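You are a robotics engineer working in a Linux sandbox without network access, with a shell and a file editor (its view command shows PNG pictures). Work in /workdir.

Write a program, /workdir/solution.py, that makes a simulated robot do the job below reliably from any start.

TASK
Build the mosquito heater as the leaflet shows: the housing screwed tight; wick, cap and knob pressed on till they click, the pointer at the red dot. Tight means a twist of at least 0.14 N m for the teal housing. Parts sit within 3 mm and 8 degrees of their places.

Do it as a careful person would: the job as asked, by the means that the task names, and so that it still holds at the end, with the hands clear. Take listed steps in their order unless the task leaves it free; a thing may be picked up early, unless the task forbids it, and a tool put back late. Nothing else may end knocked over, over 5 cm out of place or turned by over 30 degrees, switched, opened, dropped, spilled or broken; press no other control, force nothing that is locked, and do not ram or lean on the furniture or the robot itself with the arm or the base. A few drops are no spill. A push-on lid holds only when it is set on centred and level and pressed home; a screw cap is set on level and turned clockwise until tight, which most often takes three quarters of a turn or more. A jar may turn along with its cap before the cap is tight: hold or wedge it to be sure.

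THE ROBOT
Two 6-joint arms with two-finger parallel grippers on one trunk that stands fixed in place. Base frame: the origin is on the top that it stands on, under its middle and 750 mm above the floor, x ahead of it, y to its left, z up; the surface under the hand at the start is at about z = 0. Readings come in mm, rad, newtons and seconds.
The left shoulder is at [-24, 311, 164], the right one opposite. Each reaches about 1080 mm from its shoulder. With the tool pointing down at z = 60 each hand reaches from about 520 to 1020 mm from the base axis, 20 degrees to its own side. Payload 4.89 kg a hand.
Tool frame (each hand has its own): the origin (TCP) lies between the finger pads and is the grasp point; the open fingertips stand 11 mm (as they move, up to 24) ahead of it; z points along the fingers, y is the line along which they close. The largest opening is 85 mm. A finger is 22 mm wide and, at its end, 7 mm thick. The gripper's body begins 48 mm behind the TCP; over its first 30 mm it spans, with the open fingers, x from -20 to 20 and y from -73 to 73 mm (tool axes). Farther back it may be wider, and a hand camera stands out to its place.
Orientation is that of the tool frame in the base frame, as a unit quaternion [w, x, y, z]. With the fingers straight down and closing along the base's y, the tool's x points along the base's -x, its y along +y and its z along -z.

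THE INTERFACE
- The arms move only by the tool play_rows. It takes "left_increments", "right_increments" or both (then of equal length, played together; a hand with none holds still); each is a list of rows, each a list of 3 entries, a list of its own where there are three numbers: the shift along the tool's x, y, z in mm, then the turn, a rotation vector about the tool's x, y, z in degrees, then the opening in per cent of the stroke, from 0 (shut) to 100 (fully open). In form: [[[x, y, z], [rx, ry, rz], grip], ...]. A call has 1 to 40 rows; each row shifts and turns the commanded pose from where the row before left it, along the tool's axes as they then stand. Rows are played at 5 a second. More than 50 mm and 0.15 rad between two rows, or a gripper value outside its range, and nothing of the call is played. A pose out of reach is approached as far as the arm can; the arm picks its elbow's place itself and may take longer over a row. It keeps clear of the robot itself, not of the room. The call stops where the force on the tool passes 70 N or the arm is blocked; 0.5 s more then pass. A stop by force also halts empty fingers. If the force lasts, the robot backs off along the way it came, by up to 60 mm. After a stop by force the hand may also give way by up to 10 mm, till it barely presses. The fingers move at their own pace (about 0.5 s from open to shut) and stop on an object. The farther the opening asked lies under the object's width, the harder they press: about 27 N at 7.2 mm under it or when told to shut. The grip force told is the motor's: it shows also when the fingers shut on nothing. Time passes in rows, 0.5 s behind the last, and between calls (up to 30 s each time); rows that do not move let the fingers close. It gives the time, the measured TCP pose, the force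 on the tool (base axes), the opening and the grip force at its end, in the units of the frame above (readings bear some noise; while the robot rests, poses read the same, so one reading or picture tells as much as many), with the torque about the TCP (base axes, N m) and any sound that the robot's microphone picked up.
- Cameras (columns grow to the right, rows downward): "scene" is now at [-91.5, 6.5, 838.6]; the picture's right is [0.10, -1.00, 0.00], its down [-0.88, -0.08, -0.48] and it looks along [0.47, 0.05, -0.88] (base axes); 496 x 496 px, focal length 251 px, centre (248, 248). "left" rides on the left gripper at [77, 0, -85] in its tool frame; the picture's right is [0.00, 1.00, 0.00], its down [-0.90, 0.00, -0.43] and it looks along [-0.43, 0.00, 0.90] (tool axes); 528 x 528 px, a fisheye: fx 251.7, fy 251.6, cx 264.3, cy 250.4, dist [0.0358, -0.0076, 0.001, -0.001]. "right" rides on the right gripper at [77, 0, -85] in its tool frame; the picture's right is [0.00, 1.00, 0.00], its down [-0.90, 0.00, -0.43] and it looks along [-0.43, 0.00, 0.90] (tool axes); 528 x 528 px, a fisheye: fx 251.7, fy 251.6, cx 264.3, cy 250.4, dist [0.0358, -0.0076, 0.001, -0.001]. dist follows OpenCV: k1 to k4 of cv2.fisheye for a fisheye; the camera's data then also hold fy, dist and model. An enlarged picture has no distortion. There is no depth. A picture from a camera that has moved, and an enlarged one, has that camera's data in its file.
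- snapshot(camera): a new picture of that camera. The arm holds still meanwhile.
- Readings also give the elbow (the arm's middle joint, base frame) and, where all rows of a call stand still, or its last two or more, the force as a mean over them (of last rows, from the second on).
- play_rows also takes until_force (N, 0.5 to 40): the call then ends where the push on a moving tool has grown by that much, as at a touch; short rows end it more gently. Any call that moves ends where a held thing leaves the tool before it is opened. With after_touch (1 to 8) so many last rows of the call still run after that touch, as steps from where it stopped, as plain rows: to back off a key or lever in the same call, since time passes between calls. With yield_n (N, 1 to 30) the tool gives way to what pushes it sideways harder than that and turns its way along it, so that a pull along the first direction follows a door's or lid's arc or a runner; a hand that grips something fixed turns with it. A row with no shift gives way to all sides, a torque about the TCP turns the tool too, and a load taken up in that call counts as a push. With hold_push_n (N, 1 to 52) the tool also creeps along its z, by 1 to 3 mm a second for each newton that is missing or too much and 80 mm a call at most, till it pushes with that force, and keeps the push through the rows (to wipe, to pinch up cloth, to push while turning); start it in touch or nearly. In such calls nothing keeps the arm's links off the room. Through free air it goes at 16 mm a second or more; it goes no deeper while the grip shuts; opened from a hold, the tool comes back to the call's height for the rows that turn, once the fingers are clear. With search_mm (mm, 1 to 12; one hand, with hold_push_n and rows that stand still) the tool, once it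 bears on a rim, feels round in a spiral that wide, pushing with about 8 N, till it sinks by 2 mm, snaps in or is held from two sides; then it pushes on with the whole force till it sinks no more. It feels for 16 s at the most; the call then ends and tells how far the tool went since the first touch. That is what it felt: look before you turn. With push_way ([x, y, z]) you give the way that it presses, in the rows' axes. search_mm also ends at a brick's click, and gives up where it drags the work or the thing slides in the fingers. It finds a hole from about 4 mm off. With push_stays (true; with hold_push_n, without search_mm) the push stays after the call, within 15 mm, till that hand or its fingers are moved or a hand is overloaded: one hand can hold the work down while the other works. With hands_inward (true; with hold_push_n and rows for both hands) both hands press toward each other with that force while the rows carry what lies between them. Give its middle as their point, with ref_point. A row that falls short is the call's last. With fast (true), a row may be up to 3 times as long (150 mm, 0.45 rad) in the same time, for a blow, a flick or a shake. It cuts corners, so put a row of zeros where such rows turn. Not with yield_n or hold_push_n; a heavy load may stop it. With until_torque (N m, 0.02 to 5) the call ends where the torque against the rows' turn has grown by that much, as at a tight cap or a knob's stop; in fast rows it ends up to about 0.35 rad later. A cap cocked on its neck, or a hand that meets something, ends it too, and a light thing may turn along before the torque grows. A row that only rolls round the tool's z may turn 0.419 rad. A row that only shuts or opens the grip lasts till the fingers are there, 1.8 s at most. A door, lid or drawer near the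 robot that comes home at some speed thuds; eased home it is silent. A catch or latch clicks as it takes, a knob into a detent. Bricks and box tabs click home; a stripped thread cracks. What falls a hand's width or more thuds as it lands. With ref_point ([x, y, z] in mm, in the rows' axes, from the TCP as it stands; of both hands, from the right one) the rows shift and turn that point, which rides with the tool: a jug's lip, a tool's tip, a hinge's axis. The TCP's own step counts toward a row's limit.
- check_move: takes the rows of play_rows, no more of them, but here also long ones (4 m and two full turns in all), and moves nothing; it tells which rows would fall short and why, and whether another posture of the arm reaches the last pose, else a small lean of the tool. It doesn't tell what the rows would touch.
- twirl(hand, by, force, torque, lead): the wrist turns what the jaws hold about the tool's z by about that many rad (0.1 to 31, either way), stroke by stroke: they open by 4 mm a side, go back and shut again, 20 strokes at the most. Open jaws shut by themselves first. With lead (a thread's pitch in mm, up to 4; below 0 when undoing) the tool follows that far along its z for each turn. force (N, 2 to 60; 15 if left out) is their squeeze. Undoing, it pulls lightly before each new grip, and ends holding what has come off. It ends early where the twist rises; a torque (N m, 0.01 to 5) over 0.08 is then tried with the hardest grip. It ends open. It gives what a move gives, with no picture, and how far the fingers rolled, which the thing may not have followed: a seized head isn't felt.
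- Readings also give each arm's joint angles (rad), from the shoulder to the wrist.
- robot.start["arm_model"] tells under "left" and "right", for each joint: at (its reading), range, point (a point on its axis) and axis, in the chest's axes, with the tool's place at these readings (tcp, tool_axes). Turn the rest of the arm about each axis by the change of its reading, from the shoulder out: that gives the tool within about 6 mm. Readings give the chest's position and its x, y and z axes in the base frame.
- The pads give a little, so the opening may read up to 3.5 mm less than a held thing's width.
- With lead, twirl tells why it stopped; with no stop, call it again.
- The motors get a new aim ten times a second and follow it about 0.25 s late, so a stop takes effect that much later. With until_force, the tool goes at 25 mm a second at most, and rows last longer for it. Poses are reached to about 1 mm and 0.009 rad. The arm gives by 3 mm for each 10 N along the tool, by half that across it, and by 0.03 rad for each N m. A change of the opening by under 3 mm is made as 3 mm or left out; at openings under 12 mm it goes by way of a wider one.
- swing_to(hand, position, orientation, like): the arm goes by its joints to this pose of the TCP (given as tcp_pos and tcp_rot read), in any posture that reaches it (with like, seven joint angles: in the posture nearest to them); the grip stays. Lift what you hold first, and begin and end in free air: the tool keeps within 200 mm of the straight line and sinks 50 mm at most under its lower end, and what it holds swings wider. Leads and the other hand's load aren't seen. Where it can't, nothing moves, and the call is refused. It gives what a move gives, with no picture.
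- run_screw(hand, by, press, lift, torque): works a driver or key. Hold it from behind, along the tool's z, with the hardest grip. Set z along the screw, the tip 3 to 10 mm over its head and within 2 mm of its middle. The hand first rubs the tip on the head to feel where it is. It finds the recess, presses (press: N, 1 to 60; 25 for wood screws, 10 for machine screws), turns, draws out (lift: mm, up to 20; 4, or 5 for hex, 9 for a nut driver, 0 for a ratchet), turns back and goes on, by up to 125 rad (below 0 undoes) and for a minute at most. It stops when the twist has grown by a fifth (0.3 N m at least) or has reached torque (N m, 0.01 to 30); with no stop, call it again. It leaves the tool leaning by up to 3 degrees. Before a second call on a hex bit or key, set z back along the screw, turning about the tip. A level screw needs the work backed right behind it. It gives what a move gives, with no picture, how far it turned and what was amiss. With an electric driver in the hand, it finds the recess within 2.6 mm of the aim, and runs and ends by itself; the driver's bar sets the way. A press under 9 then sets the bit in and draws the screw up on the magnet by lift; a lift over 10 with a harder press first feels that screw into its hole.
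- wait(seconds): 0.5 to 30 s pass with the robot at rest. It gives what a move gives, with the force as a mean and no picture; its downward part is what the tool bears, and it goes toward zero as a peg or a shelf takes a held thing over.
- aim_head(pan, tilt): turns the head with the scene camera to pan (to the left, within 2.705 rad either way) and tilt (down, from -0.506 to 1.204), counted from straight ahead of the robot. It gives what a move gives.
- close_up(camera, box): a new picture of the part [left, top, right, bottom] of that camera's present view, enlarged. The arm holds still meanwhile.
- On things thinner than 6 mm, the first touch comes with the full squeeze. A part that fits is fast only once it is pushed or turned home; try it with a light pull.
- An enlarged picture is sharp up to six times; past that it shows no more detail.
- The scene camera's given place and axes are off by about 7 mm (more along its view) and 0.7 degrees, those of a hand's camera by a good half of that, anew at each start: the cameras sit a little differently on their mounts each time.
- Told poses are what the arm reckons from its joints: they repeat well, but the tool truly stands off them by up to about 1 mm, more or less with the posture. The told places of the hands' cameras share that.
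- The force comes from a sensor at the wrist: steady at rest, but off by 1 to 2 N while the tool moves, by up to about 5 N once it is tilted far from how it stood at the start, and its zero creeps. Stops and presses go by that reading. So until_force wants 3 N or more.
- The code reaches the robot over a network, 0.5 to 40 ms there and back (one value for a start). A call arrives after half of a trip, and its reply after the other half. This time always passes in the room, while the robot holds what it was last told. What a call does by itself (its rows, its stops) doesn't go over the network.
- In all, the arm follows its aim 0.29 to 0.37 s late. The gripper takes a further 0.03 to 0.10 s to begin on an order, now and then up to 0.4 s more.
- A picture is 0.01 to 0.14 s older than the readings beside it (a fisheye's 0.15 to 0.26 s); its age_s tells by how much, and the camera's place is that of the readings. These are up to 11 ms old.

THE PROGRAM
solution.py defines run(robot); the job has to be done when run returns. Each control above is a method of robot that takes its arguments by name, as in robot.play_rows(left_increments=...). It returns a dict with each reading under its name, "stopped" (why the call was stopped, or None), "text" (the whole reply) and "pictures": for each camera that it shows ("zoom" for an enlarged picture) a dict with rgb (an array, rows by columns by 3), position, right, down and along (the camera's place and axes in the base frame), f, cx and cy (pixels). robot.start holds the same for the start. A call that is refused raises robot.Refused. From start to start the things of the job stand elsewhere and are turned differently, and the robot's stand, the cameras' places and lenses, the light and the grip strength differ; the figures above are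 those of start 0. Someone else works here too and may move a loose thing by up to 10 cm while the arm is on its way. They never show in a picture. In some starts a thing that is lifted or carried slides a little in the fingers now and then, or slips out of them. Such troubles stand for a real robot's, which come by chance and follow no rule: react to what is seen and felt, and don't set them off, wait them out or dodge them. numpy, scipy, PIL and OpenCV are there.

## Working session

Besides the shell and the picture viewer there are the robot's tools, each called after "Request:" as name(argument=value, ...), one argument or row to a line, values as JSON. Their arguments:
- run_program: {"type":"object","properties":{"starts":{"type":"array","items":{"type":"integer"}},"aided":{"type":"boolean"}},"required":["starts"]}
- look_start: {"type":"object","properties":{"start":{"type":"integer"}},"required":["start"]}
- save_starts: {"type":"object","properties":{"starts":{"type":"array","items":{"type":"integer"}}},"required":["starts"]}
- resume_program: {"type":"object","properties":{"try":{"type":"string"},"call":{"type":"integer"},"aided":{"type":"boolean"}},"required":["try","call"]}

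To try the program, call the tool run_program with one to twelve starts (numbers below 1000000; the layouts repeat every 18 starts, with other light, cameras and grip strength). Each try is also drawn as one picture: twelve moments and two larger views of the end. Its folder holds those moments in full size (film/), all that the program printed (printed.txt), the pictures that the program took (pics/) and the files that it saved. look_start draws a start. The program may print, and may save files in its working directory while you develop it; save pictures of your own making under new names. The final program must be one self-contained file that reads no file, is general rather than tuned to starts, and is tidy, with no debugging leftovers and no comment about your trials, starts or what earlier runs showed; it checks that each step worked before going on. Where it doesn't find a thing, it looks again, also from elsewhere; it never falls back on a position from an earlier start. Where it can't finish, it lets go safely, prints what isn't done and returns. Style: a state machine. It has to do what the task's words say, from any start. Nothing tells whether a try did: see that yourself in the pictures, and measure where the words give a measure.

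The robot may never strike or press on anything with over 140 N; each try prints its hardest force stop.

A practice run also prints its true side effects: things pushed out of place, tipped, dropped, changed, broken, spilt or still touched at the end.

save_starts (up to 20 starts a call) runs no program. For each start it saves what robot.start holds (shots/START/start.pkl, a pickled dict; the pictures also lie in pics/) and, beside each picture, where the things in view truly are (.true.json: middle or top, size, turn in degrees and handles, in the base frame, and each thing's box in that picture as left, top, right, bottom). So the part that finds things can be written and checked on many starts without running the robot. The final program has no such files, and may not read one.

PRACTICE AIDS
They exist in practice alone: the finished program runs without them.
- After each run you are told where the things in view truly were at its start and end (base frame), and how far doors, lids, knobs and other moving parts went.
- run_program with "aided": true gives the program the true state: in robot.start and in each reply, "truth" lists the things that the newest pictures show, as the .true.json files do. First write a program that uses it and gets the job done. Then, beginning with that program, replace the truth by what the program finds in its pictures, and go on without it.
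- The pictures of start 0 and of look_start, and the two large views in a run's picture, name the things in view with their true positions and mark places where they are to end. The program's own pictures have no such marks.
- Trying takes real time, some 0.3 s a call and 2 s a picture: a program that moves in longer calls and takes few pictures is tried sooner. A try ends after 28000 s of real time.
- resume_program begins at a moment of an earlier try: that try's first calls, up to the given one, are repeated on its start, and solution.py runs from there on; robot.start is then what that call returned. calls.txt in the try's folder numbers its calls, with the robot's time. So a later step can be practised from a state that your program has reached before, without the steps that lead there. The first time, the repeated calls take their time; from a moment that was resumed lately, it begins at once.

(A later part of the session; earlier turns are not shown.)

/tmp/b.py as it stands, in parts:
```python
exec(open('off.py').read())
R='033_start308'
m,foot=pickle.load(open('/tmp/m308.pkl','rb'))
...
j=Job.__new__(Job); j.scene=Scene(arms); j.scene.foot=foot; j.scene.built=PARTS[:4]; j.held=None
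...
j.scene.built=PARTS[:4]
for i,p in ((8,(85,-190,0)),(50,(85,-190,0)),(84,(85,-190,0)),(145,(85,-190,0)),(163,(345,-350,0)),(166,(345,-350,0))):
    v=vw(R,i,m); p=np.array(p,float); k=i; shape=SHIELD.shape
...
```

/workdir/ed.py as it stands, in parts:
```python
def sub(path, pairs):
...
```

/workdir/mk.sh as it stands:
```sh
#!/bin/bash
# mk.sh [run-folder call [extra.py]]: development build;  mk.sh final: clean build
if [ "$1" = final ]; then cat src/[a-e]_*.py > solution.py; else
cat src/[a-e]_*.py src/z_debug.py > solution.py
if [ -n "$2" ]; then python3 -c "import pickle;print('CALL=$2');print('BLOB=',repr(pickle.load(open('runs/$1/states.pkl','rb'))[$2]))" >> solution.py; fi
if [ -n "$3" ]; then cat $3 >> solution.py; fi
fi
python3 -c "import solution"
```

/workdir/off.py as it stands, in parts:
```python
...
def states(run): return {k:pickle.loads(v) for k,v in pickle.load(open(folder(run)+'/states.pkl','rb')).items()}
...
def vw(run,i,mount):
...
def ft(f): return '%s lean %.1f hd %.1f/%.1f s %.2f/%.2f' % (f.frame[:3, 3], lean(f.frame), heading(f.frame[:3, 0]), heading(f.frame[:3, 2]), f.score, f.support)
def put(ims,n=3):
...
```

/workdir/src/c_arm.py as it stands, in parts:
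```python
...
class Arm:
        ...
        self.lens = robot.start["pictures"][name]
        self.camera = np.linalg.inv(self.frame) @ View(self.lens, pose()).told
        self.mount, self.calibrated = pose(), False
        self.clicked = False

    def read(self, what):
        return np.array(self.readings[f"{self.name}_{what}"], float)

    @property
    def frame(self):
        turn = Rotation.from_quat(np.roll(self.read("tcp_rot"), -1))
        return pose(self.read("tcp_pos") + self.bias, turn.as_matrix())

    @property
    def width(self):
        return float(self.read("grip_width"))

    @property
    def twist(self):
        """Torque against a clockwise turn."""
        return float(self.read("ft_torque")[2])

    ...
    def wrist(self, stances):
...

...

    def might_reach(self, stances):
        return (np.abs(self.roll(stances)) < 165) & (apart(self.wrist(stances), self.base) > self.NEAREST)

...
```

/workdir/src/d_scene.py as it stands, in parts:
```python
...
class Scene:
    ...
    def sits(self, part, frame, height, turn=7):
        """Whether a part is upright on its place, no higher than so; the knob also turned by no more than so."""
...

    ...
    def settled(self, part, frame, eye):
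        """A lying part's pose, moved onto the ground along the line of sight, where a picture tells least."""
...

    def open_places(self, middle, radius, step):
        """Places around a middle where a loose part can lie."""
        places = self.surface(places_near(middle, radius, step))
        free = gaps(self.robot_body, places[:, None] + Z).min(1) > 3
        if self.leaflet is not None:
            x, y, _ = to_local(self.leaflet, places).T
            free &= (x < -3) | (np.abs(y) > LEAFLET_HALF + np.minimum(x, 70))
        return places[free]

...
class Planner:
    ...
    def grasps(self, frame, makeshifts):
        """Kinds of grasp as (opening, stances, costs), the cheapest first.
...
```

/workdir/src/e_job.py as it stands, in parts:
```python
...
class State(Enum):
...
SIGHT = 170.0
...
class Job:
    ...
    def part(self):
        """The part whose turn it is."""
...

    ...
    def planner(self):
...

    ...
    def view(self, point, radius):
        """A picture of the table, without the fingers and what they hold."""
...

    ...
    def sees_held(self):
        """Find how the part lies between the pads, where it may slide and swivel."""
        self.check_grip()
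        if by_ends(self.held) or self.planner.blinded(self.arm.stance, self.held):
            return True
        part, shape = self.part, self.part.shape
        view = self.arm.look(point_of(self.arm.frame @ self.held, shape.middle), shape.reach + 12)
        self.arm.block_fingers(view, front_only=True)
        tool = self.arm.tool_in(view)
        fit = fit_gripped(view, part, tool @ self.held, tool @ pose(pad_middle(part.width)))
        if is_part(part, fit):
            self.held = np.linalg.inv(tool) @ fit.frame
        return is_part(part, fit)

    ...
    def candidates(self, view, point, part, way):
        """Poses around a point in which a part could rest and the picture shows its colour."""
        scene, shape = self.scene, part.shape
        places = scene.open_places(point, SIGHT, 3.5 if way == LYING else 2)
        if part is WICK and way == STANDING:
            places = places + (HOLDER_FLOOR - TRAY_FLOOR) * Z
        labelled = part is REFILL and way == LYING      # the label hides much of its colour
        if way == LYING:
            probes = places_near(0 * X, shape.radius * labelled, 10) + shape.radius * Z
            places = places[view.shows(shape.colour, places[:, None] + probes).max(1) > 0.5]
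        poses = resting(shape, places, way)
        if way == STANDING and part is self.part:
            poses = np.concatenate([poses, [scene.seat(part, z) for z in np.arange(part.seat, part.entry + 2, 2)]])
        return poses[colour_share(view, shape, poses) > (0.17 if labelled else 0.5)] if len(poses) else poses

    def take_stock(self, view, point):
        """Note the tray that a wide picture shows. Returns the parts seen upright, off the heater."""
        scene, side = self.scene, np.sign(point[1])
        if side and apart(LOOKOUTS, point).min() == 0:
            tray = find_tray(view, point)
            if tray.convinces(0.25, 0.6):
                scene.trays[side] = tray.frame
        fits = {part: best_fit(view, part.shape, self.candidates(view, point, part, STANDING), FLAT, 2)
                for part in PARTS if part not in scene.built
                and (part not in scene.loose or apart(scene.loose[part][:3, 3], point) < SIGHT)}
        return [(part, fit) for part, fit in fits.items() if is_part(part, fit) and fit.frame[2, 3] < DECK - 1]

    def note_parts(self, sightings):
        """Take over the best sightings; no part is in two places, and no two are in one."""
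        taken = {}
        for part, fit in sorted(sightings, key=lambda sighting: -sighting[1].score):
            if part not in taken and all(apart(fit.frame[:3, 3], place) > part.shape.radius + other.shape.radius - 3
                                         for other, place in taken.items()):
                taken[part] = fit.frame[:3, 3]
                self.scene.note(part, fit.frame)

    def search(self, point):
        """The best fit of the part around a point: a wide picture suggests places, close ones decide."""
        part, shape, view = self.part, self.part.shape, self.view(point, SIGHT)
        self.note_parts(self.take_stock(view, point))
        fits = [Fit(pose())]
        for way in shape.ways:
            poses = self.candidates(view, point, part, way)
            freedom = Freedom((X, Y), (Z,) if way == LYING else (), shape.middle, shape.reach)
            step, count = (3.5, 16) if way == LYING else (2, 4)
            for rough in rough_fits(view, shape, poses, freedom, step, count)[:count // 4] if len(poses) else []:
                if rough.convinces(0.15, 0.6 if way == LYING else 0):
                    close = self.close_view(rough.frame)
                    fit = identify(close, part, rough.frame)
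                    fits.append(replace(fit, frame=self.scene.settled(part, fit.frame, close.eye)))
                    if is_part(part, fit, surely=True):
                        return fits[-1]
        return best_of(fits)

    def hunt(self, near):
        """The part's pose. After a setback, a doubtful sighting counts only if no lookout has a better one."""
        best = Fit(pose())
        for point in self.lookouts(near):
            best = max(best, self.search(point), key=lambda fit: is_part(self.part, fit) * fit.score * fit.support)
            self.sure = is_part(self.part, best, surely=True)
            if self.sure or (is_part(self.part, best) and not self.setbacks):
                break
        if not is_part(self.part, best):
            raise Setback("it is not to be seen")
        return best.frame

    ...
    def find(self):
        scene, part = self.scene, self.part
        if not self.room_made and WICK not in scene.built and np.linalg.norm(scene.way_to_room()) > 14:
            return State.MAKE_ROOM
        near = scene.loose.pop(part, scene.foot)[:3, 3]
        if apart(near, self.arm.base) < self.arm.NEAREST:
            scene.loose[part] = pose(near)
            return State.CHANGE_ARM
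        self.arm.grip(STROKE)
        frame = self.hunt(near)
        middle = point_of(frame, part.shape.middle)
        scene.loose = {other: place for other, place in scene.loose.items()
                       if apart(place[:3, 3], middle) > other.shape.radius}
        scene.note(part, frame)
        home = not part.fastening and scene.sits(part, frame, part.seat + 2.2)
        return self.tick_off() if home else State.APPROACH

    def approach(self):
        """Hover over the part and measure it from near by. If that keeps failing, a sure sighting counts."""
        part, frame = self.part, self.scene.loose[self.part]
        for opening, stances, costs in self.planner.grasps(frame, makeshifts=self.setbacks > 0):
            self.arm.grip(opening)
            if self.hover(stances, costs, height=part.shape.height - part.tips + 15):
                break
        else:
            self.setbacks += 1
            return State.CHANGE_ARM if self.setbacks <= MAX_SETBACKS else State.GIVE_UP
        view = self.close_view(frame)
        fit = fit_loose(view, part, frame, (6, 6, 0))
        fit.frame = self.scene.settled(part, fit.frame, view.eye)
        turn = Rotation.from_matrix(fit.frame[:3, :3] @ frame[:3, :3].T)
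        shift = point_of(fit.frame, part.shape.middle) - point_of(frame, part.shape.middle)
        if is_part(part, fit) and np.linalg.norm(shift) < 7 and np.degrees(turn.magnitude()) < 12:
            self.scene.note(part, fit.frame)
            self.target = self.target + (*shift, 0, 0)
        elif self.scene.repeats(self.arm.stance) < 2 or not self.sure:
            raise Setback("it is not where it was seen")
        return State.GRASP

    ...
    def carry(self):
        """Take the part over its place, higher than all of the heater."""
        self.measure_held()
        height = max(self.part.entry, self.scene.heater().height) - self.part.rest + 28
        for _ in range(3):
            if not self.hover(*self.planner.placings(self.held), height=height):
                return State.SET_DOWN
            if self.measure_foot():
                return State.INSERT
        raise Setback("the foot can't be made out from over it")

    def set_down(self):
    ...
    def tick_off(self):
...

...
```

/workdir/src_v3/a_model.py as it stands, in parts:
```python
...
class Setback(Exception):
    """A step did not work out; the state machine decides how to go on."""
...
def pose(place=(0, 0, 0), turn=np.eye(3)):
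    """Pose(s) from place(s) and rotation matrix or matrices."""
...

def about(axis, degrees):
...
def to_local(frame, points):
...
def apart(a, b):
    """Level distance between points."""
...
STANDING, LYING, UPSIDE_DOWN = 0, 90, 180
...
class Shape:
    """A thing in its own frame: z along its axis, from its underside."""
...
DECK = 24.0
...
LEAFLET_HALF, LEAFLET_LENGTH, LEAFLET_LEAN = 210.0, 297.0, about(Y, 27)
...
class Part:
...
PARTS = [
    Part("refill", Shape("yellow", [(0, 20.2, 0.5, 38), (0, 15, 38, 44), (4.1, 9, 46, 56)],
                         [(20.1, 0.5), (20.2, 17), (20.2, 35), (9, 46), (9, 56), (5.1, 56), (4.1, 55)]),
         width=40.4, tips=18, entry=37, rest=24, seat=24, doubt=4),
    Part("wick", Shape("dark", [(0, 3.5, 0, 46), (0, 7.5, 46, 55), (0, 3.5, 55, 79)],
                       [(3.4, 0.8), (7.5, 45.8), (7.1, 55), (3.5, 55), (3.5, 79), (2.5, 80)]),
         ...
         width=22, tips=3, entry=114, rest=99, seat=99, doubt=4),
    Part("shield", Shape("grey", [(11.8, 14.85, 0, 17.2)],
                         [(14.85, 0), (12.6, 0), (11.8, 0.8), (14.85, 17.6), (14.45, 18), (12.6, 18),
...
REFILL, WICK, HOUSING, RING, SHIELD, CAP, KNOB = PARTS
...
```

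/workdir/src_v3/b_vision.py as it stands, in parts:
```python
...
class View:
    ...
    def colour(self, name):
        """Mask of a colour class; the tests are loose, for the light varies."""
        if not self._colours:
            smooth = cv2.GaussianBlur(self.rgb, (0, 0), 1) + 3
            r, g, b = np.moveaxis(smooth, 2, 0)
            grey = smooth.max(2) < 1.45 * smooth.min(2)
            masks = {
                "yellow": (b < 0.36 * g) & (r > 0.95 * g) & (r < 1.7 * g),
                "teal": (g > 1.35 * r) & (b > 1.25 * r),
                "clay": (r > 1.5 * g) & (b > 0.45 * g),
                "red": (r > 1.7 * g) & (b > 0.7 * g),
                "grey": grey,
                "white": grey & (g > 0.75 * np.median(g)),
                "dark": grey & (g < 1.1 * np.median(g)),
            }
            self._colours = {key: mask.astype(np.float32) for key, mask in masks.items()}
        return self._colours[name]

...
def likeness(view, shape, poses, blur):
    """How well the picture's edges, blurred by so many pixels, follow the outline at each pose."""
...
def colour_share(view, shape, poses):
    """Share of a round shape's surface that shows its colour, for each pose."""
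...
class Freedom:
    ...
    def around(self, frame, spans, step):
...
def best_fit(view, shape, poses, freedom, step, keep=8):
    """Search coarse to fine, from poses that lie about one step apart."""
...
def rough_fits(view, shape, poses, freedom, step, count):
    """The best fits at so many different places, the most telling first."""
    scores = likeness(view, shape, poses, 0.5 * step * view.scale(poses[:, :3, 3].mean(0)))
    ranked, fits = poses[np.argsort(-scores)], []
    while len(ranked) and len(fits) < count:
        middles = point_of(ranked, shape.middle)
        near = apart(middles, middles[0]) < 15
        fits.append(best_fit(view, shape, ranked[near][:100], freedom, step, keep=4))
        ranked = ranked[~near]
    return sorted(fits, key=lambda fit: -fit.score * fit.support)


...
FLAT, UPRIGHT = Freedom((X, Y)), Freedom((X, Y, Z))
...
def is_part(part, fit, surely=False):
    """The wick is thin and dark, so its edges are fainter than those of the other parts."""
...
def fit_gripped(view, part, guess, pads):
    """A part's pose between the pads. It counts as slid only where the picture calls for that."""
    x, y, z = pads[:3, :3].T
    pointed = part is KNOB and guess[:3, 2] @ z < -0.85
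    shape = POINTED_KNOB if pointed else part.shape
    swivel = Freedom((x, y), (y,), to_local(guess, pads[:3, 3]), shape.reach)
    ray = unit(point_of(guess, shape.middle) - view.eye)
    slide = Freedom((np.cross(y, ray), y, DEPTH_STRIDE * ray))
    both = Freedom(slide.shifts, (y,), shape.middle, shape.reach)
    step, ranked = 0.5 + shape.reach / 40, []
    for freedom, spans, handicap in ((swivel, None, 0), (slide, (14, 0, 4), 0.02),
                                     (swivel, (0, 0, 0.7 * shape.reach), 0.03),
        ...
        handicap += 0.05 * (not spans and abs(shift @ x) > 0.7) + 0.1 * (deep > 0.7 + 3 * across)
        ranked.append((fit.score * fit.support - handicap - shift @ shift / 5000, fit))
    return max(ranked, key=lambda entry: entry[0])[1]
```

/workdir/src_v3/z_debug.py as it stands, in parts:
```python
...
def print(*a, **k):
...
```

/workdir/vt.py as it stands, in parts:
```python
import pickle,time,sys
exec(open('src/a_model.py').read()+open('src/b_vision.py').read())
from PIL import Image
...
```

```bash
cd /workdir && cat > /tmp/t.py <<'EOF'
from ed import sub
sub('src/a_model.py', [('Part("shield", Shape("grey",','Part("shield", Shape("metal",')])
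sub('src/b_vision.py', [('''                "grey": grey,
''','''                "grey": grey,
                "metal": cv2.dilate(grey.astype(np.uint8), np.ones((21, 21))),    # much of it mirrors the table
''')])
sub('src/c_arm.py', [('''    def might_reach(self, stances):''','''    def too_near(self, point):
        return apart(point, self.base) < self.NEAREST

    def might_reach(self, stances):'''),
("& (apart(self.wrist(stances), self.base) > self.NEAREST)","& ~self.too_near(self.wrist(stances))")])
sub('src/e_job.py', [
(('''        fits = {part: best_fit(view, part.shape, self.candidates(view, point, part, STANDING), FLAT, 2)''','''fit.frame[2, 3] < DECK - 1]'''),
'''        sought = [part for part in PARTS if part not in scene.built
                  and (part not in scene.loose or apart(scene.loose[part][:3, 3], point) < SIGHT)]
        return [(part, fit) for part in sought
                for fit in rough_fits(view, part.shape, self.candidates(view, point, part, STANDING), FLAT, 2, 2)
                if is_part(part, fit) and fit.frame[2, 3] < DECK - 1]'''),
("key=lambda sighting: -sighting[1].score):","key=lambda sighting: -sighting[1].merit):"),
("step, count)[:count // 4] if len(poses) else []:","step, count)[:count // 4]:"),
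('''                    fits.append(replace(fit, frame=self.scene.settled(part, fit.frame, close.eye)))
''','''                    if is_part(part, fit):
                        fits.append(replace(fit, frame=self.scene.settled(part, fit.frame, close.eye)))
'''),
("key=lambda fit: is_part(self.part, fit) * fit.score * fit.support)","key=lambda fit: fit.merit)"),
(('''        near = scene.loose.pop(part, scene.foot)[:3, 3]''','''            return State.CHANGE_ARM
'''),'''        near = scene.loose.get(part, scene.foot)[:3, 3]
        if self.arm.too_near(near):
            return State.CHANGE_ARM
'''),
('''        home = not part.fastening and scene.sits(part, frame, part.seat + 2.2)
        return self.tick_off() if home else State.APPROACH
''','''        if not part.fastening and scene.sits(part, frame, part.seat + 2.2):
            return self.tick_off()
        return State.CHANGE_ARM if self.arm.too_near(middle) and not self.setbacks else State.APPROACH
'''),
('''                return State.INSERT
        raise Setback("the foot can't be made out from over it")''','''                return State.INSERT
            self.scene.mishaps.append(self.target)
        raise Setback("the foot can't be made out from over it")'''),
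])
sub('src/b_vision.py', [('''    @property
    def evidence(self):''','''    @property
    def merit(self):
        return self.score * self.support

    @property
    def evidence(self):'''),
("key=lambda fit: -fit.score * fit.support)","key=lambda fit: -fit.merit)"),
("ranked.append((fit.score * fit.support - handicap","ranked.append((fit.merit - handicap"),
('''the most telling first."""
''','''the most telling first."""
    if not len(poses):
        return []
''')])
EOF
cat ed.py; PYTHONPATH=. python3 /tmp/t.py && diff -r src_v3 src; cat src/z_debug.py
```

```text
def sub(path, pairs):
    s=open(path).read()
    for a,b in pairs:
        if isinstance(a,tuple):
            i=s.index(a[0]); k=s.index(a[1],i) if a[1] else len(s); s=s[:i]+b+s[k:]
        else:
            assert s.count(a)==1,(path,a,s.count(a)); s=s.replace(a,b)
    open(path,'w').write(s)
diff -r src_v3/a_model.py src/a_model.py
195c195
<     Part("shield", Shape("grey", [(11.8, 14.85, 0, 17.2)],
---
>     Part("shield", Shape("metal", [(11.8, 14.85, 0, 17.2)],
diff -r src_v3/b_vision.py src/b_vision.py
68a69
>                 "metal": cv2.dilate(grey.astype(np.uint8), np.ones((21, 21))),    # much of it mirrors the table
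202a204,207
>     def merit(self):
>         return self.score * self.support
> 
>     @property
283a289,290
>     if not len(poses):
>         return []
291c298
<     return sorted(fits, key=lambda fit: -fit.score * fit.support)
---
>     return sorted(fits, key=lambda fit: -fit.merit)
430c437
<         ranked.append((fit.score * fit.support - handicap - shift @ shift / 5000, fit))
---
>         ranked.append((fit.merit - handicap - shift @ shift / 5000, fit))
diff -r src_v3/c_arm.py src/c_arm.py
154a155,157
>     def too_near(self, point):
>         return apart(point, self.base) < self.NEAREST
> 
156c159
<         return (np.abs(self.roll(stances)) < 165) & (apart(self.wrist(stances), self.base) > self.NEAREST)
---
>         return (np.abs(self.roll(stances)) < 165) & ~self.too_near(self.wrist(stances))
diff -r src_v3/e_job.py src/e_job.py
265,268c265,269
<         fits = {part: best_fit(view, part.shape, self.candidates(view, point, part, STANDING), FLAT, 2)
<                 for part in PARTS if part not in scene.built
<                 and (part not in scene.loose or apart(scene.loose[part][:3, 3], point) < SIGHT)}
<         return [(part, fit) for part, fit in fits.items() if is_part(part, fit) and fit.frame[2, 3] < DECK - 1]
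---
>         sought = [part for part in PARTS if part not in scene.built
>                   and (part not in scene.loose or apart(scene.loose[part][:3, 3], point) < SIGHT)]
>         return [(part, fit) for part in sought
>                 for fit in rough_fits(view, part.shape, self.candidates(view, point, part, STANDING), FLAT, 2, 2)
>                 if is_part(part, fit) and fit.frame[2, 3] < DECK - 1]fit.frame[2, 3] < DECK - 1]
273c274
<         for part, fit in sorted(sightings, key=lambda sighting: -sighting[1].score):
---
>         for part, fit in sorted(sightings, key=lambda sighting: -sighting[1].merit):
288c289
<             for rough in rough_fits(view, shape, poses, freedom, step, count)[:count // 4] if len(poses) else []:
---
>             for rough in rough_fits(view, shape, poses, freedom, step, count)[:count // 4]:
292c293,294
<                     fits.append(replace(fit, frame=self.scene.settled(part, fit.frame, close.eye)))
---
>                     if is_part(part, fit):
>                         fits.append(replace(fit, frame=self.scene.settled(part, fit.frame, close.eye)))
301c303
<             best = max(best, self.search(point), key=lambda fit: is_part(self.part, fit) * fit.score * fit.support)
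---
>             best = max(best, self.search(point), key=lambda fit: fit.merit)
379,381c381,383
<         near = scene.loose.pop(part, scene.foot)[:3, 3]
<         if apart(near, self.arm.base) < self.arm.NEAREST:
<             scene.loose[part] = pose(near)
---
>         near = scene.loose.get(part, scene.foot)[:3, 3]
>         if self.arm.too_near(near):
>             return State.CHANGE_ARM
389,390c391,393
<         home = not part.fastening and scene.sits(part, frame, part.seat + 2.2)
<         return self.tick_off() if home else State.APPROACH
---
>         if not part.fastening and scene.sits(part, frame, part.seat + 2.2):
>             return self.tick_off()
>         return State.CHANGE_ARM if self.arm.too_near(middle) and not self.setbacks else State.APPROACH
435a439
>             self.scene.mishaps.append(self.target)


# ---- development logging
import pickle, traceback, time
np.set_printoptions(precision=2, suppress=True, linewidth=170)
import builtins
_LOG = []
def print(*a, **k):
    if not _LOG: _LOG.append(open('log.txt', 'w'))
    builtins.print(*a, file=_LOG[0], flush=True)
    s = str(a[0])
    if s[:1].islower() or s.startswith(('Not done', 'The heater', 'DROP')): builtins.print(*a)
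class Logged:
    def __init__(s, robot, n=0): s.r, s.start, s.Refused, s.n = robot, robot.start, robot.Refused, n
    def __getattr__(s, name):
        def call(**kw):
            r = getattr(s.r, name)(**kw); s.n += 1
            if name == 'check_move' and 'fall short' in r['text']: print('  #%d check:' % s.n, len(list(kw.values())[0]), r['text'].replace('\n', ' ')[:150])
            if 'clock' in r:
                h = kw.get('hand') or ('left' if 'left_increments' in kw else 'right')
                opts = {k: v for k, v in kw.items() if 'increments' not in k and k != 'push_way'}
                extra = [l for l in r['text'].split('\n') if not l.startswith(('left_', 'right_', 'chest', 'head', 'clock', 'truth', 'left joints', 'right joints'))]
                extra = [e for e in extra if e.strip()]
                if set(opts) - {'until_force'} or extra or r['stopped'] or np.linalg.norm(r[h + '_ft_force']) > 5:
                    print('  #%d %s' % (s.n, h[0]), r[h + '_tcp_pos'], 'F', r[h + '_ft_force'], 'Tz', r[h + '_ft_torque'][2], 'w', r[h + '_grip_width'], r[h + '_finger_force'], *opts.values(), *[e.replace('; the commanded pose now lies on the row\'s line, as far along as the tool got', '').replace('the force on the tool changed by as much as was asked','touch') for e in extra])
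            return r
        return call
def ft(f): return '%s lean %.1f hd %.1f/%.1f s %.2f/%.2f' % (f.frame[:3, 3], lean(f.frame), heading(f.frame[:3, 0]), heading(f.frame[:3, 2]), f.score, f.support)
VIEWS = []
def _wrap(owner, name, after):
    get = owner.get if isinstance(owner, dict) else lambda n: getattr(owner, n)
    f = get(name)
    def g(*a, **k):
        r = f(*a, **k); after(r, *a); return r
    if isinstance(owner, dict): owner[name] = g
    else: setattr(owner, name, g)
G = globals()
_wrap(Arm, 'look', lambda v, a, *_: VIEWS.append(v.told))
_wrap(G, 'fit_loose', lambda f, v, p, *_: 'either_way' in ''.join(traceback.format_stack(limit=6)) or print('  v%d loose' % len(VIEWS), p.name, ft(f)))
_wrap(G, 'identify', lambda f, v, p, *_: print('  v%d loose id' % len(VIEWS), p.name, ft(f)))
for _n in ('find_foot', 'find_tray', 'find_leaflet'): _wrap(G, _n, lambda f, *_, n=_n: print('  v%d' % len(VIEWS), n, ft(f)))
_wrap(Arm, 'calibrate', lambda f, a, *_: print('  mount', a.mount[:3, 3], Rotation.from_matrix(a.mount[:3, :3]).as_rotvec(degrees=True), 'cam', a.camera[:3, 3], 'bias', a.bias, None if f is None else f[:3, 3]))
_wrap(Job, 'take_stock', lambda r, *_: print('  stock', *['%s %s %.2f' % (p.name, np.round(f.frame[:2, 3]), f.score) for p, f in r]))
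_wrap(Job, 'hover', lambda r, j, s, c, *_: print('  hover', r, j.target, '%.0f' % c.min(initial=np.inf), np.isfinite(c).sum()))
_wrap(G, 'find_clutter', lambda r, *_: print('  v%d clutter' % len(VIEWS), r[:, :2].astype(int).tolist()))
LAST = []
_conv = Fit.convinces
def _c(s, *a): LAST[:] = [s]; return _conv(s, *a)
Fit.convinces = _c
_wrap(Job, 'measure_foot', lambda r, j: print('  v%d foot' % len(VIEWS), r, ft(LAST[0])))
_wrap(Job, 'measure_dial', lambda r, j: print('  v%d dial' % len(VIEWS), point_of(LAST[0].frame, SHAFT), ft(LAST[0])))
_mh = Job.sees_held
def _m(j):
    old = j.held
    try: return _mh(j)
    finally:
        if j.held is not None: print('  v%d held' % len(VIEWS), j.held[:3, 3], 'd', (j.held - old)[:3, 3], 'tilt %.1f s %.2f/%.2f' % (righting_pitch(j.held), LAST[0].score, LAST[0].support), 'at', to_local(j.scene.seat(j.part, 0), (j.arm.frame @ j.held)[:3, 3]))
Job.sees_held = _m
_wrap(Job, 'lower', lambda r, j, *_: print('  lowered', r, to_local(j.scene.seat(j.part, 0), (j.arm.frame @ j.held)[:3, 3]), 'hd %.1f' % heading((np.linalg.inv(j.scene.seat(j.part, 0)) @ j.arm.frame @ j.held)[:3, 0])))
STATES = {}
def _state(name):
    f = getattr(Job, name)
    def g(j):
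        print('%s %s %s call %d t %.0f cpu %.0f' % (name.upper(), j.part.name, j.arm.name, j.robot.n, j.arm.readings['clock'], time.process_time()), flush=True)
        s = j.scene
        STATES[j.robot.n] = pickle.dumps(dict(state=name.upper(), cur=j.arm.name, job={k: getattr(j, k) for k in ('held', 'target', 'setbacks', 'room_made', 'sure')},
            scene={k: getattr(s, k) for k in ('leaflet', 'foot', 'trays', 'holders', 'clutter')}, loose={p.name: f for p, f in s.loose.items()}, built=len(s.built),
            arms={a.name: dict({k: getattr(a, k) for k in ('mount', 'camera', 'opening', 'bias', 'calibrated', 'aim', 'aim_known', 'clicked', 'base')}, lens={k: v for k, v in a.lens.items() if k != 'rgb'}) for a in (j.arm, j.idle_arm)}))
        pickle.dump(STATES, open('states.pkl', 'wb'))
        return f(j)
    setattr(Job, name, g)
for _s in State:
    if _s is not State.END: _state(_s.name.lower())
def restore(robot, blob, n):
    d = pickle.loads(blob); robot = Logged(robot, n + 1); robot.start = dict(robot.r.wait(seconds=0.5))
    robot.start['arm_model'] = {h: {'point': [d['arms'][h]['base']]} for h in d['arms']}
    for h in d['arms']: d['arms'][h]['lens']['rgb'] = np.zeros((528, 528, 3))
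    robot.start['pictures'] = {h: d['arms'][h]['lens'] for h in d['arms']}
    j = Job(robot)
    for a in (j.arm, j.idle_arm): a.__dict__.update(d['arms'][a.name])
    if j.arm.name != d['cur']: j.arm, j.idle_arm = j.idle_arm, j.arm
    j.__dict__.update(d['job']); j.scene.__dict__.update(d['scene'])
    j.scene.loose = {p: d['loose'][p.name] for p in PARTS if p.name in d['loose']}; j.scene.built = PARTS[:d['built']]
    return j, State[d['state']]
def go_on(j, state):
    first = [True]; ca = j.change_arm
    def entry():
        if first: first.clear(); return state
        return ca()
    j.change_arm = entry; j.run()
def run(robot):
    if 'BLOB' in G: go_on(*restore(robot, BLOB, CALL))
    else: Job(Logged(robot)).run()
```

```bash
cd /workdir && cat > /tmp/t.py <<'EOF'
from ed import sub
sub('src/e_job.py', [
("DECK - 1]fit.frame[2, 3] < DECK - 1]","DECK - 1]"),
("""            return State.CHANGE_ARM
            return State.CHANGE_ARM
""","""            return State.CHANGE_ARM
"""),
('''        if not part.fastening and scene.sits(part, frame, part.seat + 2.2):
            return self.tick_off()
        return State.CHANGE_ARM if self.arm.too_near(middle) and not self.setbacks else State.APPROACH
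''','''        home = not part.fastening and scene.sits(part, frame, part.seat + 2.2)
        return self.tick_off() if home else State.APPROACH
'''),
('''        for opening, stances, costs in self.planner.grasps(frame, makeshifts=self.setbacks > 0):
''','''        grasps = [] if self.arm.too_near(frame[:3, 3]) else self.planner.grasps(frame, makeshifts=self.setbacks > 0)
        for opening, stances, costs in grasps:
'''),
])
EOF
PYTHONPATH=. python3 /tmp/t.py && time python3 /tmp/b.py 2>&1 | grep -v "0.00/0.00" | cut -c1-330
```

```text
[('refill', '[ 32.83 228.86   5.  ] lean 0.0 hd 0.0/0.0 s 0.58/0.86'), ('wick', '[ 31.24 153.47   8.  ] lean 0.0 hd 0.0/0.0 s 0.39/0.84'), ('wick', '[-77.83 205.35   3.  ] lean 0.0 hd 0.0/0.0 s 0.25/0.64'), ('housing', '[107.63 211.03   5.  ] lean 0.0 hd 0.0/0.0 s 0.61/0.84')]
[('shield', '[  39.8  -249.26    5.  ] lean 0.0 hd 0.0/0.0 s 0.38/0.84'), ('cap', '[ 114.63 -184.19    5.  ] lean 0.0 hd 0.0/0.0 s 0.70/0.90'), ('knob', '[ 114.34 -259.32    5.  ] lean 0.0 hd 0.0/0.0 s 0.69/1.00'), ('knob', '[  37.85 -250.74    5.  ] lean 0.0 hd 0.0/0.0 s 0.42/0.91')]
wide 8
 way 0 10328
   rough [  39.8  -249.26    5.  ] lean 0.0 hd 0.0/0.0 s 0.38/0.84
 way 90 137217
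   rough [ 121.56 -244.69   19.85] lean 90.0 hd -122.8/-122.8 s 0.46/0.60
   rough [  27.7  -263.36   19.85] lean 90.0 hd 52.6/52.6 s 0.36/0.66
   rough [145.74 -32.53  38.85] lean 90.0 hd -14.4/-14.4 s 0.35/0.63
   rough [ 146.71 -269.84   19.85] lean 90.0 hd 3.5/3.5 s 0.33/0.66
 way 180 10315
   rough [  37.47 -249.07   23.  ] lean 180.0 hd 180.0/0.0 s 0.36/0.80
wide 50
 way 0 10261
   rough [  38.53 -248.67    5.  ] lean 0.0 hd 0.0/0.0 s 0.39/0.85
 way 90 136527
   rough [121.64 -24.14  38.85] lean 90.0 hd -101.5/-101.5 s 0.33/0.84
   rough [ 119.6  -244.14   19.85] lean 90.0 hd -115.6/-115.6 s 0.46/0.59
   rough [  26.49 -262.38   19.85] lean 90.0 hd 48.0/48.0 s 0.35/0.68
   rough [  52.26 -236.67   19.85] lean 90.0 hd -137.8/-137.8 s 0.33/0.70
 way 180 10270
   rough [  40.06 -247.67   23.  ] lean 180.0 hd 180.0/0.0 s 0.36/0.85
wide 84
 way 0 10243
   rough [  39.6  -249.38    5.  ] lean 0.0 hd 0.0/0.0 s 0.39/0.90
      close 85 [  39.66 -249.12    5.  ] lean 0.0 hd 0.0/0.0 s 0.46/0.91 True 55.191554316155454
 way 90 136396
   rough [ 121.75 -244.92   19.85] lean 90.0 hd -123.8/-123.8 s 0.47/0.59
   rough [121.37 -23.97  38.85] lean 90.0 hd -100.8/-100.8 s 0.33/0.73
      close 86 [120.78 -25.47  39.49] lean 81.0 hd -100.8/-97.3 s 0.45/0.54 False 57.25838581636123
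   rough [  26.66 -262.1    19.85] lean 90.0 hd 47.1/47.1 s 0.35/0.67
   rough [ 126.8  -183.55   19.85] lean 90.0 hd -23.2/-23.2 s 0.31/0.75
      close 88 [ 140.73 -190.95   20.09] lean 93.2 hd 155.1/148.5 s 0.27/0.45 False 7.960070836512922
 way 180 10270
   rough [  40.09 -248.02   23.  ] lean 180.0 hd 180.0/0.0 s 0.35/0.85
      close 89 [  39.65 -249.09    5.  ] lean 0.0 hd 0.0/180.0 s 0.46/0.91 True 53.91264657069539
wide 145
 way 0 10279
   rough [  38.25 -248.88    5.  ] lean 0.0 hd 0.0/0.0 s 0.40/0.85
      close 146 [  39.67 -249.16    5.  ] lean 0.0 hd 0.0/0.0 s 0.48/0.92 True 59.041530128808375
 way 90 136378
   rough [121.4  -24.27  38.85] lean 90.0 hd -101.3/-101.3 s 0.33/0.77
   rough [ 119.4  -244.05   19.85] lean 90.0 hd -113.5/-113.5 s 0.46/0.54
   rough [143.75 -31.89  38.85] lean 90.0 hd -11.6/-11.6 s 0.34/0.68
   rough [  27.56 -263.4    19.85] lean 90.0 hd 52.2/52.2 s 0.36/0.65
 way 180 10268
   rough [ 114.1  -258.73   23.  ] lean 180.0 hd 180.0/0.0 s 0.48/0.58
wide 163
 way 0 3239
   rough [ 346.57 -349.28    0.  ] lean 0.0 hd 0.0/0.0 s 0.74/0.89
      close 164 [ 346.64 -349.65    0.  ] lean 0.0 hd 0.0/0.0 s 0.77/0.85 True 123.28071729095166
 way 90 44591
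   rough [ 336.87 -355.72   14.85] lean 90.0 hd 35.1/35.1 s 0.39/0.56
   rough [ 443.52 -289.51   14.85] lean 90.0 hd -137.5/-137.5 s 0.21/0.62
   rough [ 390.35 -508.54   14.85] lean 90.0 hd 46.9/46.9 s 0.20/0.52
   rough [ 349.63 -317.57   14.85] lean 90.0 hd 179.7/179.7 s 0.18/0.56
 way 180 3209
   rough [ 346.55 -349.34   18.  ] lean 180.0 hd 180.0/0.0 s 0.73/0.84
wide 166
 way 0 3262
   rough [ 364.31 -286.02    0.  ] lean 0.0 hd 0.0/0.0 s 0.23/0.47
      close 167 [ 364.   -282.34    0.  ] lean 0.0 hd 0.0/0.0 s 0.29/0.52 False 18.90681914404846
 way 90 46041
   rough [ 443.47 -288.6    14.85] lean 90.0 hd -141.7/-141.7 s 0.21/0.61
      close 168 [ 428.81 -303.01   19.68] lean 94.2 hd 38.3/38.3 s 0.14/0.43 False -11.143116210180068
   rough [ 505.87 -331.42   14.85] lean 90.0 hd 91.3/91.3 s 0.18/0.68
      close 169 [ 499.57 -309.6    19.47] lean 101.7 hd -94.0/-100.0 s 0.17/0.57 False -3.972571537613583
   rough [ 506.99 -278.27   14.85] lean 90.0 hd -104.5/-104.5 s 0.19/0.55
   rough [ 398.   -285.77   14.85] lean 90.0 hd 157.2/157.2 s 0.22/0.45
 way 180 3295
   rough [ 433.77 -312.58   18.  ] lean 180.0 hd 180.0/0.0 s 0.17/0.47
      close 170 [ 436.87 -314.3     0.  ] lean 0.0 hd 0.0/180.0 s 0.14/0.39 False -9.925176035377165
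real	1m12.819s
user	1m13.336s
sys	0m1.259s
```

```bash
cd /workdir && sed '/^for i,p in ((7/,$d' /tmp/b.py > /tmp/c.py && cat >> /tmp/c.py <<'EOF'
print(j.scene.leaflet)
for i,p in ((163,(346.6,-349.6,0)),(166,(370,-269.3,0))):
    v=vw(R,i,m); P=pose(p)[None]
    print(i,'grey',colour_share(v,replace(SHIELD.shape,colour='grey'),P),'metal',colour_share(v,SHIELD.shape,P),'nearest open place',apart(j.scene.open_places(np.array([345,-350,0.]),SIGHT,2),np.array(p)).min(), to_local(j.scene.leaflet,np.array(p)))
    print(ft(best_fit(v,SHIELD.shape,FLAT.around(P[0],(4,4),2),FLAT,2)))
EOF
python3 /tmp/c.py; python3 - <<'EOF'
exec(open('/workdir/off.py').read())
put([vw('033_start308',i,pose()).rgb.astype(np.uint8) for i in (166,104,111,395,389,6)])
EOF
```

```text
[[  1.    -0.01   0.   213.82]
 [  0.01   1.     0.    -8.89]
 [  0.     0.     1.     0.  ]
 [  0.     0.     0.     1.  ]]
163 grey [0.99] metal [1.] nearest open place 0.5656854249492059 [ 128.45 -342.37    0.  ]
[ 346.57 -349.28    0.  ] lean 0.0 hd 0.0/0.0 s 0.74/0.89
166 grey [0.7] metal [1.] nearest open place 18.726718879718348 [ 152.86 -262.37    0.  ]
[ 370.04 -269.26    0.  ] lean 0.0 hd 0.0/0.0 s 0.69/0.90
```

View /tmp/m.png

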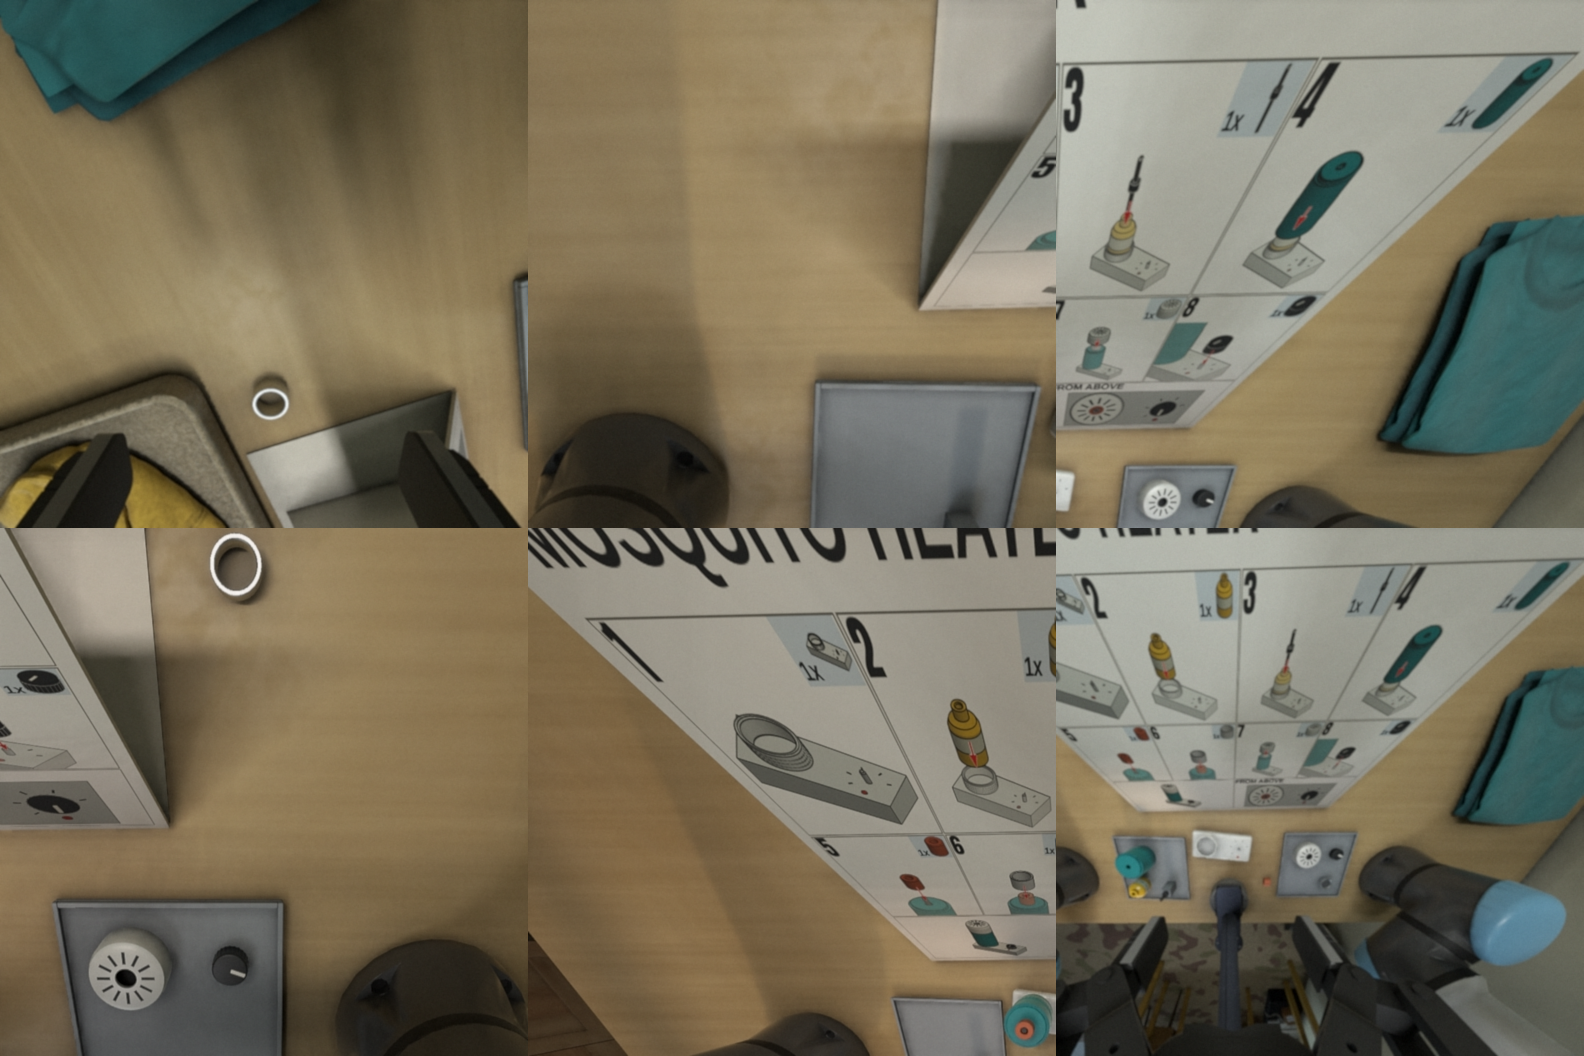

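```bash
cd /workdir && cat > /tmp/t.py <<'EOF'
from ed import sub
sub('src/d_scene.py', [
('''    def open_places(self, middle, radius, step):
        """Places around a middle where a loose part can lie."""''','''    def open_places(self, middle, radius, step, eye):
        """Places around a middle where a part can lie, and where the eye doesn't meet the leaflet's drawings."""'''),
('''            x, y, _ = to_local(self.leaflet, places).T
            free &= (x < -3) | (np.abs(y) > LEAFLET_HALF + np.minimum(x, 70))
''','''            page = self.leaflet @ pose(turn=LEAFLET_LEAN)
            (x, y, _), (eye_x, eye_y, _) = to_local(page, places).T, to_local(page, eye)
            on_page = eye_y + (y - eye_y) * np.clip(eye_x / (eye_x - x), 0, 1)
            free &= (x < -3) | (np.minimum(np.abs(y), np.abs(on_page)) > LEAFLET_HALF + 5)
''')])
sub('src/e_job.py', [("3.5 if way == LYING else 2)","3.5 if way == LYING else 2, view.eye)")])
EOF
PYTHONPATH=. python3 /tmp/t.py && sed -i 's/((8,(85,-190,0)),(50,(85,-190,0)),(84,(85,-190,0)),(145,(85,-190,0)),(163,(345,-350,0)),(166/((111,(220,-290,0)),(166/' /tmp/b.py && python3 /tmp/b.py 2>&1 | grep -v "0.00/0.00" | cut -c1-200; grep -H "loose id shield" runs/0[23]*/log.txt | awk '{split($NF,a,"/"); if (a[1]>0.45 && a[2]>0.8) print}' | grep -v " 5.  \]" | cut -c1-150 | head -30
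```

```text
[('refill', '[ 32.83 228.86   5.  ] lean 0.0 hd 0.0/0.0 s 0.58/0.86'), ('wick', '[ 31.24 153.47   8.  ] lean 0.0 hd 0.0/0.0 s 0.39/0.84'), ('wick', '[-77.83 205.35   3.  ] lean 0.0 hd 0.0/0.0 s 0.25/0
[('shield', '[  39.8  -249.26    5.  ] lean 0.0 hd 0.0/0.0 s 0.38/0.84'), ('cap', '[ 114.63 -184.19    5.  ] lean 0.0 hd 0.0/0.0 s 0.70/0.90'), ('knob', '[ 114.34 -259.32    5.  ] lean 0.0 hd 0.0/0.0 
wide 111
 way 0 6200
   rough [ 116.12 -257.91    5.  ] lean 0.0 hd 0.0/0.0 s 0.45/0.69
      close 112 [ 114.16 -258.34   23.  ] lean 180.0 hd 180.0/0.0 s 0.43/0.45 False 40.44733947568995
 way 90 80584
   rough [  92.72 -196.97   19.85] lean 90.0 hd 37.7/37.7 s 0.41/0.92
      close 113 [  94.99 -195.07   22.91] lean 88.6 hd 48.5/44.3 s 0.27/0.42 False 14.724821869200941
   rough [ 114.16 -209.12   19.85] lean 90.0 hd 82.6/82.6 s 0.40/0.90
      close 114 [ 113.22 -207.83   20.26] lean 84.3 hd 79.3/76.6 s 0.24/0.38 False 8.89421188468524
   rough [ 120.24 -246.52   19.85] lean 90.0 hd -122.0/-122.0 s 0.53/0.67
      close 115 [ 117.84 -248.24   13.65] lean 90.2 hd 56.9/-114.4 s 0.41/0.49 False 33.46538571472473
   rough [ 146.46 -268.43   19.85] lean 90.0 hd -9.6/-9.6 s 0.28/0.85
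 way 180 6606
   rough [ 114.93 -258.01   23.  ] lean 180.0 hd 180.0/0.0 s 0.47/0.69
      close 117 [ 113.85 -258.52   23.  ] lean 180.0 hd 180.0/0.0 s 0.44/0.43 False 42.465492678354124
wide 166
 way 0 5885
   rough [ 370.04 -269.27    0.  ] lean 0.0 hd 0.0/0.0 s 0.69/0.90
      close 167 [ 369.94 -270.03    0.  ] lean 0.0 hd 0.0/0.0 s 0.78/0.87 True 124.73976077337761
 way 90 81928
   rough [ 363.38 -286.34   14.85] lean 90.0 hd 69.8/69.8 s 0.47/0.68
   rough [ 376.26 -252.38   14.85] lean 90.0 hd -111.2/-111.2 s 0.53/0.55
   rough [ 308.22 -232.95   14.85] lean 90.0 hd -0.5/-0.5 s 0.24/0.63
   rough [ 443.47 -288.6    14.85] lean 90.0 hd -141.7/-141.7 s 0.21/0.61
      close 170 [ 433.49 -301.32   13.3 ] lean 96.6 hd 40.9/37.8 s 0.12/0.34 False -8.947703303594746
 way 180 5904
   rough [ 370.03 -269.41   18.  ] lean 180.0 hd 180.0/0.0 s 0.63/0.82
runs/030_start9/log.txt:  v62 loose id shield [ 88.07 -67.83  24.  ] lean 0.0 hd 0.0/0.0 s 0.64/0.91
runs/031_start16/log.txt:  v64 loose id shield [121.55 -30.31  24.  ] lean 0.0 hd 0.0/0.0 s 0.66/0.88
runs/032_start0/log.txt:  v73 loose id shield [  82.61 -113.32    0.  ] lean 0.0 hd 0.0/0.0 s 0.62/0.96
runs/032_start13/log.txt:  v73 loose id shield [ -60.24 -122.64   14.59] lean 90.2 hd 152.7/-44.9 s 0.57/0.95
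runs/032_start13/log.txt:  v78 loose id shield [ -60.45 -122.88   14.47] lean 90.2 hd 143.1/-44.9 s 0.57/0.94
runs/032_start13/log.txt:  v83 loose id shield [ -60.54 -122.79   14.4 ] lean 90.2 hd -46.7/-45.0 s 0.58/0.93
runs/032_start6/log.txt:  v78 loose id shield [ -55.97 -193.52    0.  ] lean 0.0 hd 0.0/0.0 s 0.70/0.86
runs/032_start9/log.txt:  v69 loose id shield [106.36 -38.05  42.  ] lean 180.0 hd 180.0/0.0 s 0.72/0.95
runs/032_start9/log.txt:  v76 loose id shield [338.51 343.65  13.83] lean 90.5 hd 63.9/45.2 s 0.48/0.96
```

```bash
cd /workdir && cat > /tmp/d.py <<'EOF'
exec(open('off.py').read())
for R,i,p,ln,hd in (('032_start0',73,(82.6,-113.3,0),0,0),('032_start13',73,(-60.2,-122.6,14.6),90,-45),('032_start6',78,(-56,-193.5,0),0,0),('032_start9',76,(338.5,343.6,13.8),90,45)):
    S=states(R); d=S[max(S)]
    k=i
    while vw(R,k,pose()).focal>700: k-=1
    P=pose(p,about(Z,hd)@about(Y,ln))[None]
    for h in ('left','right'):
        v=vw(R,k,d['arms'][h]['mount'])
        print(R,k,h,'like %.2f'%likeness(v,SHIELD.shape,P,1)[0],'grey',colour_share(v,replace(SHIELD.shape,colour='grey'),P),'metal',colour_share(v,SHIELD.shape,P))
EOF
python3 /tmp/d.py
```

```text
032_start0 72 left like 0.62 grey [0.7] metal [1.]
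032_start0 72 right like 0.04 grey [0.77] metal [1.]
032_start13 70 left like 0.50 grey [0.8] metal [1.]
032_start13 70 right like 0.18 grey [0.61] metal [1.]
032_start6 77 left like 0.69 grey [0.5] metal [1.]
032_start6 77 right like 0.11 grey [0.25] metal [1.]
032_start9 73 left like 0.34 grey [0.99] metal [1.]
032_start9 73 right like -0.05 grey [0.64] metal [1.]
```

```bash
cd /workdir && ./mk.sh
```

```text
(no output)
```

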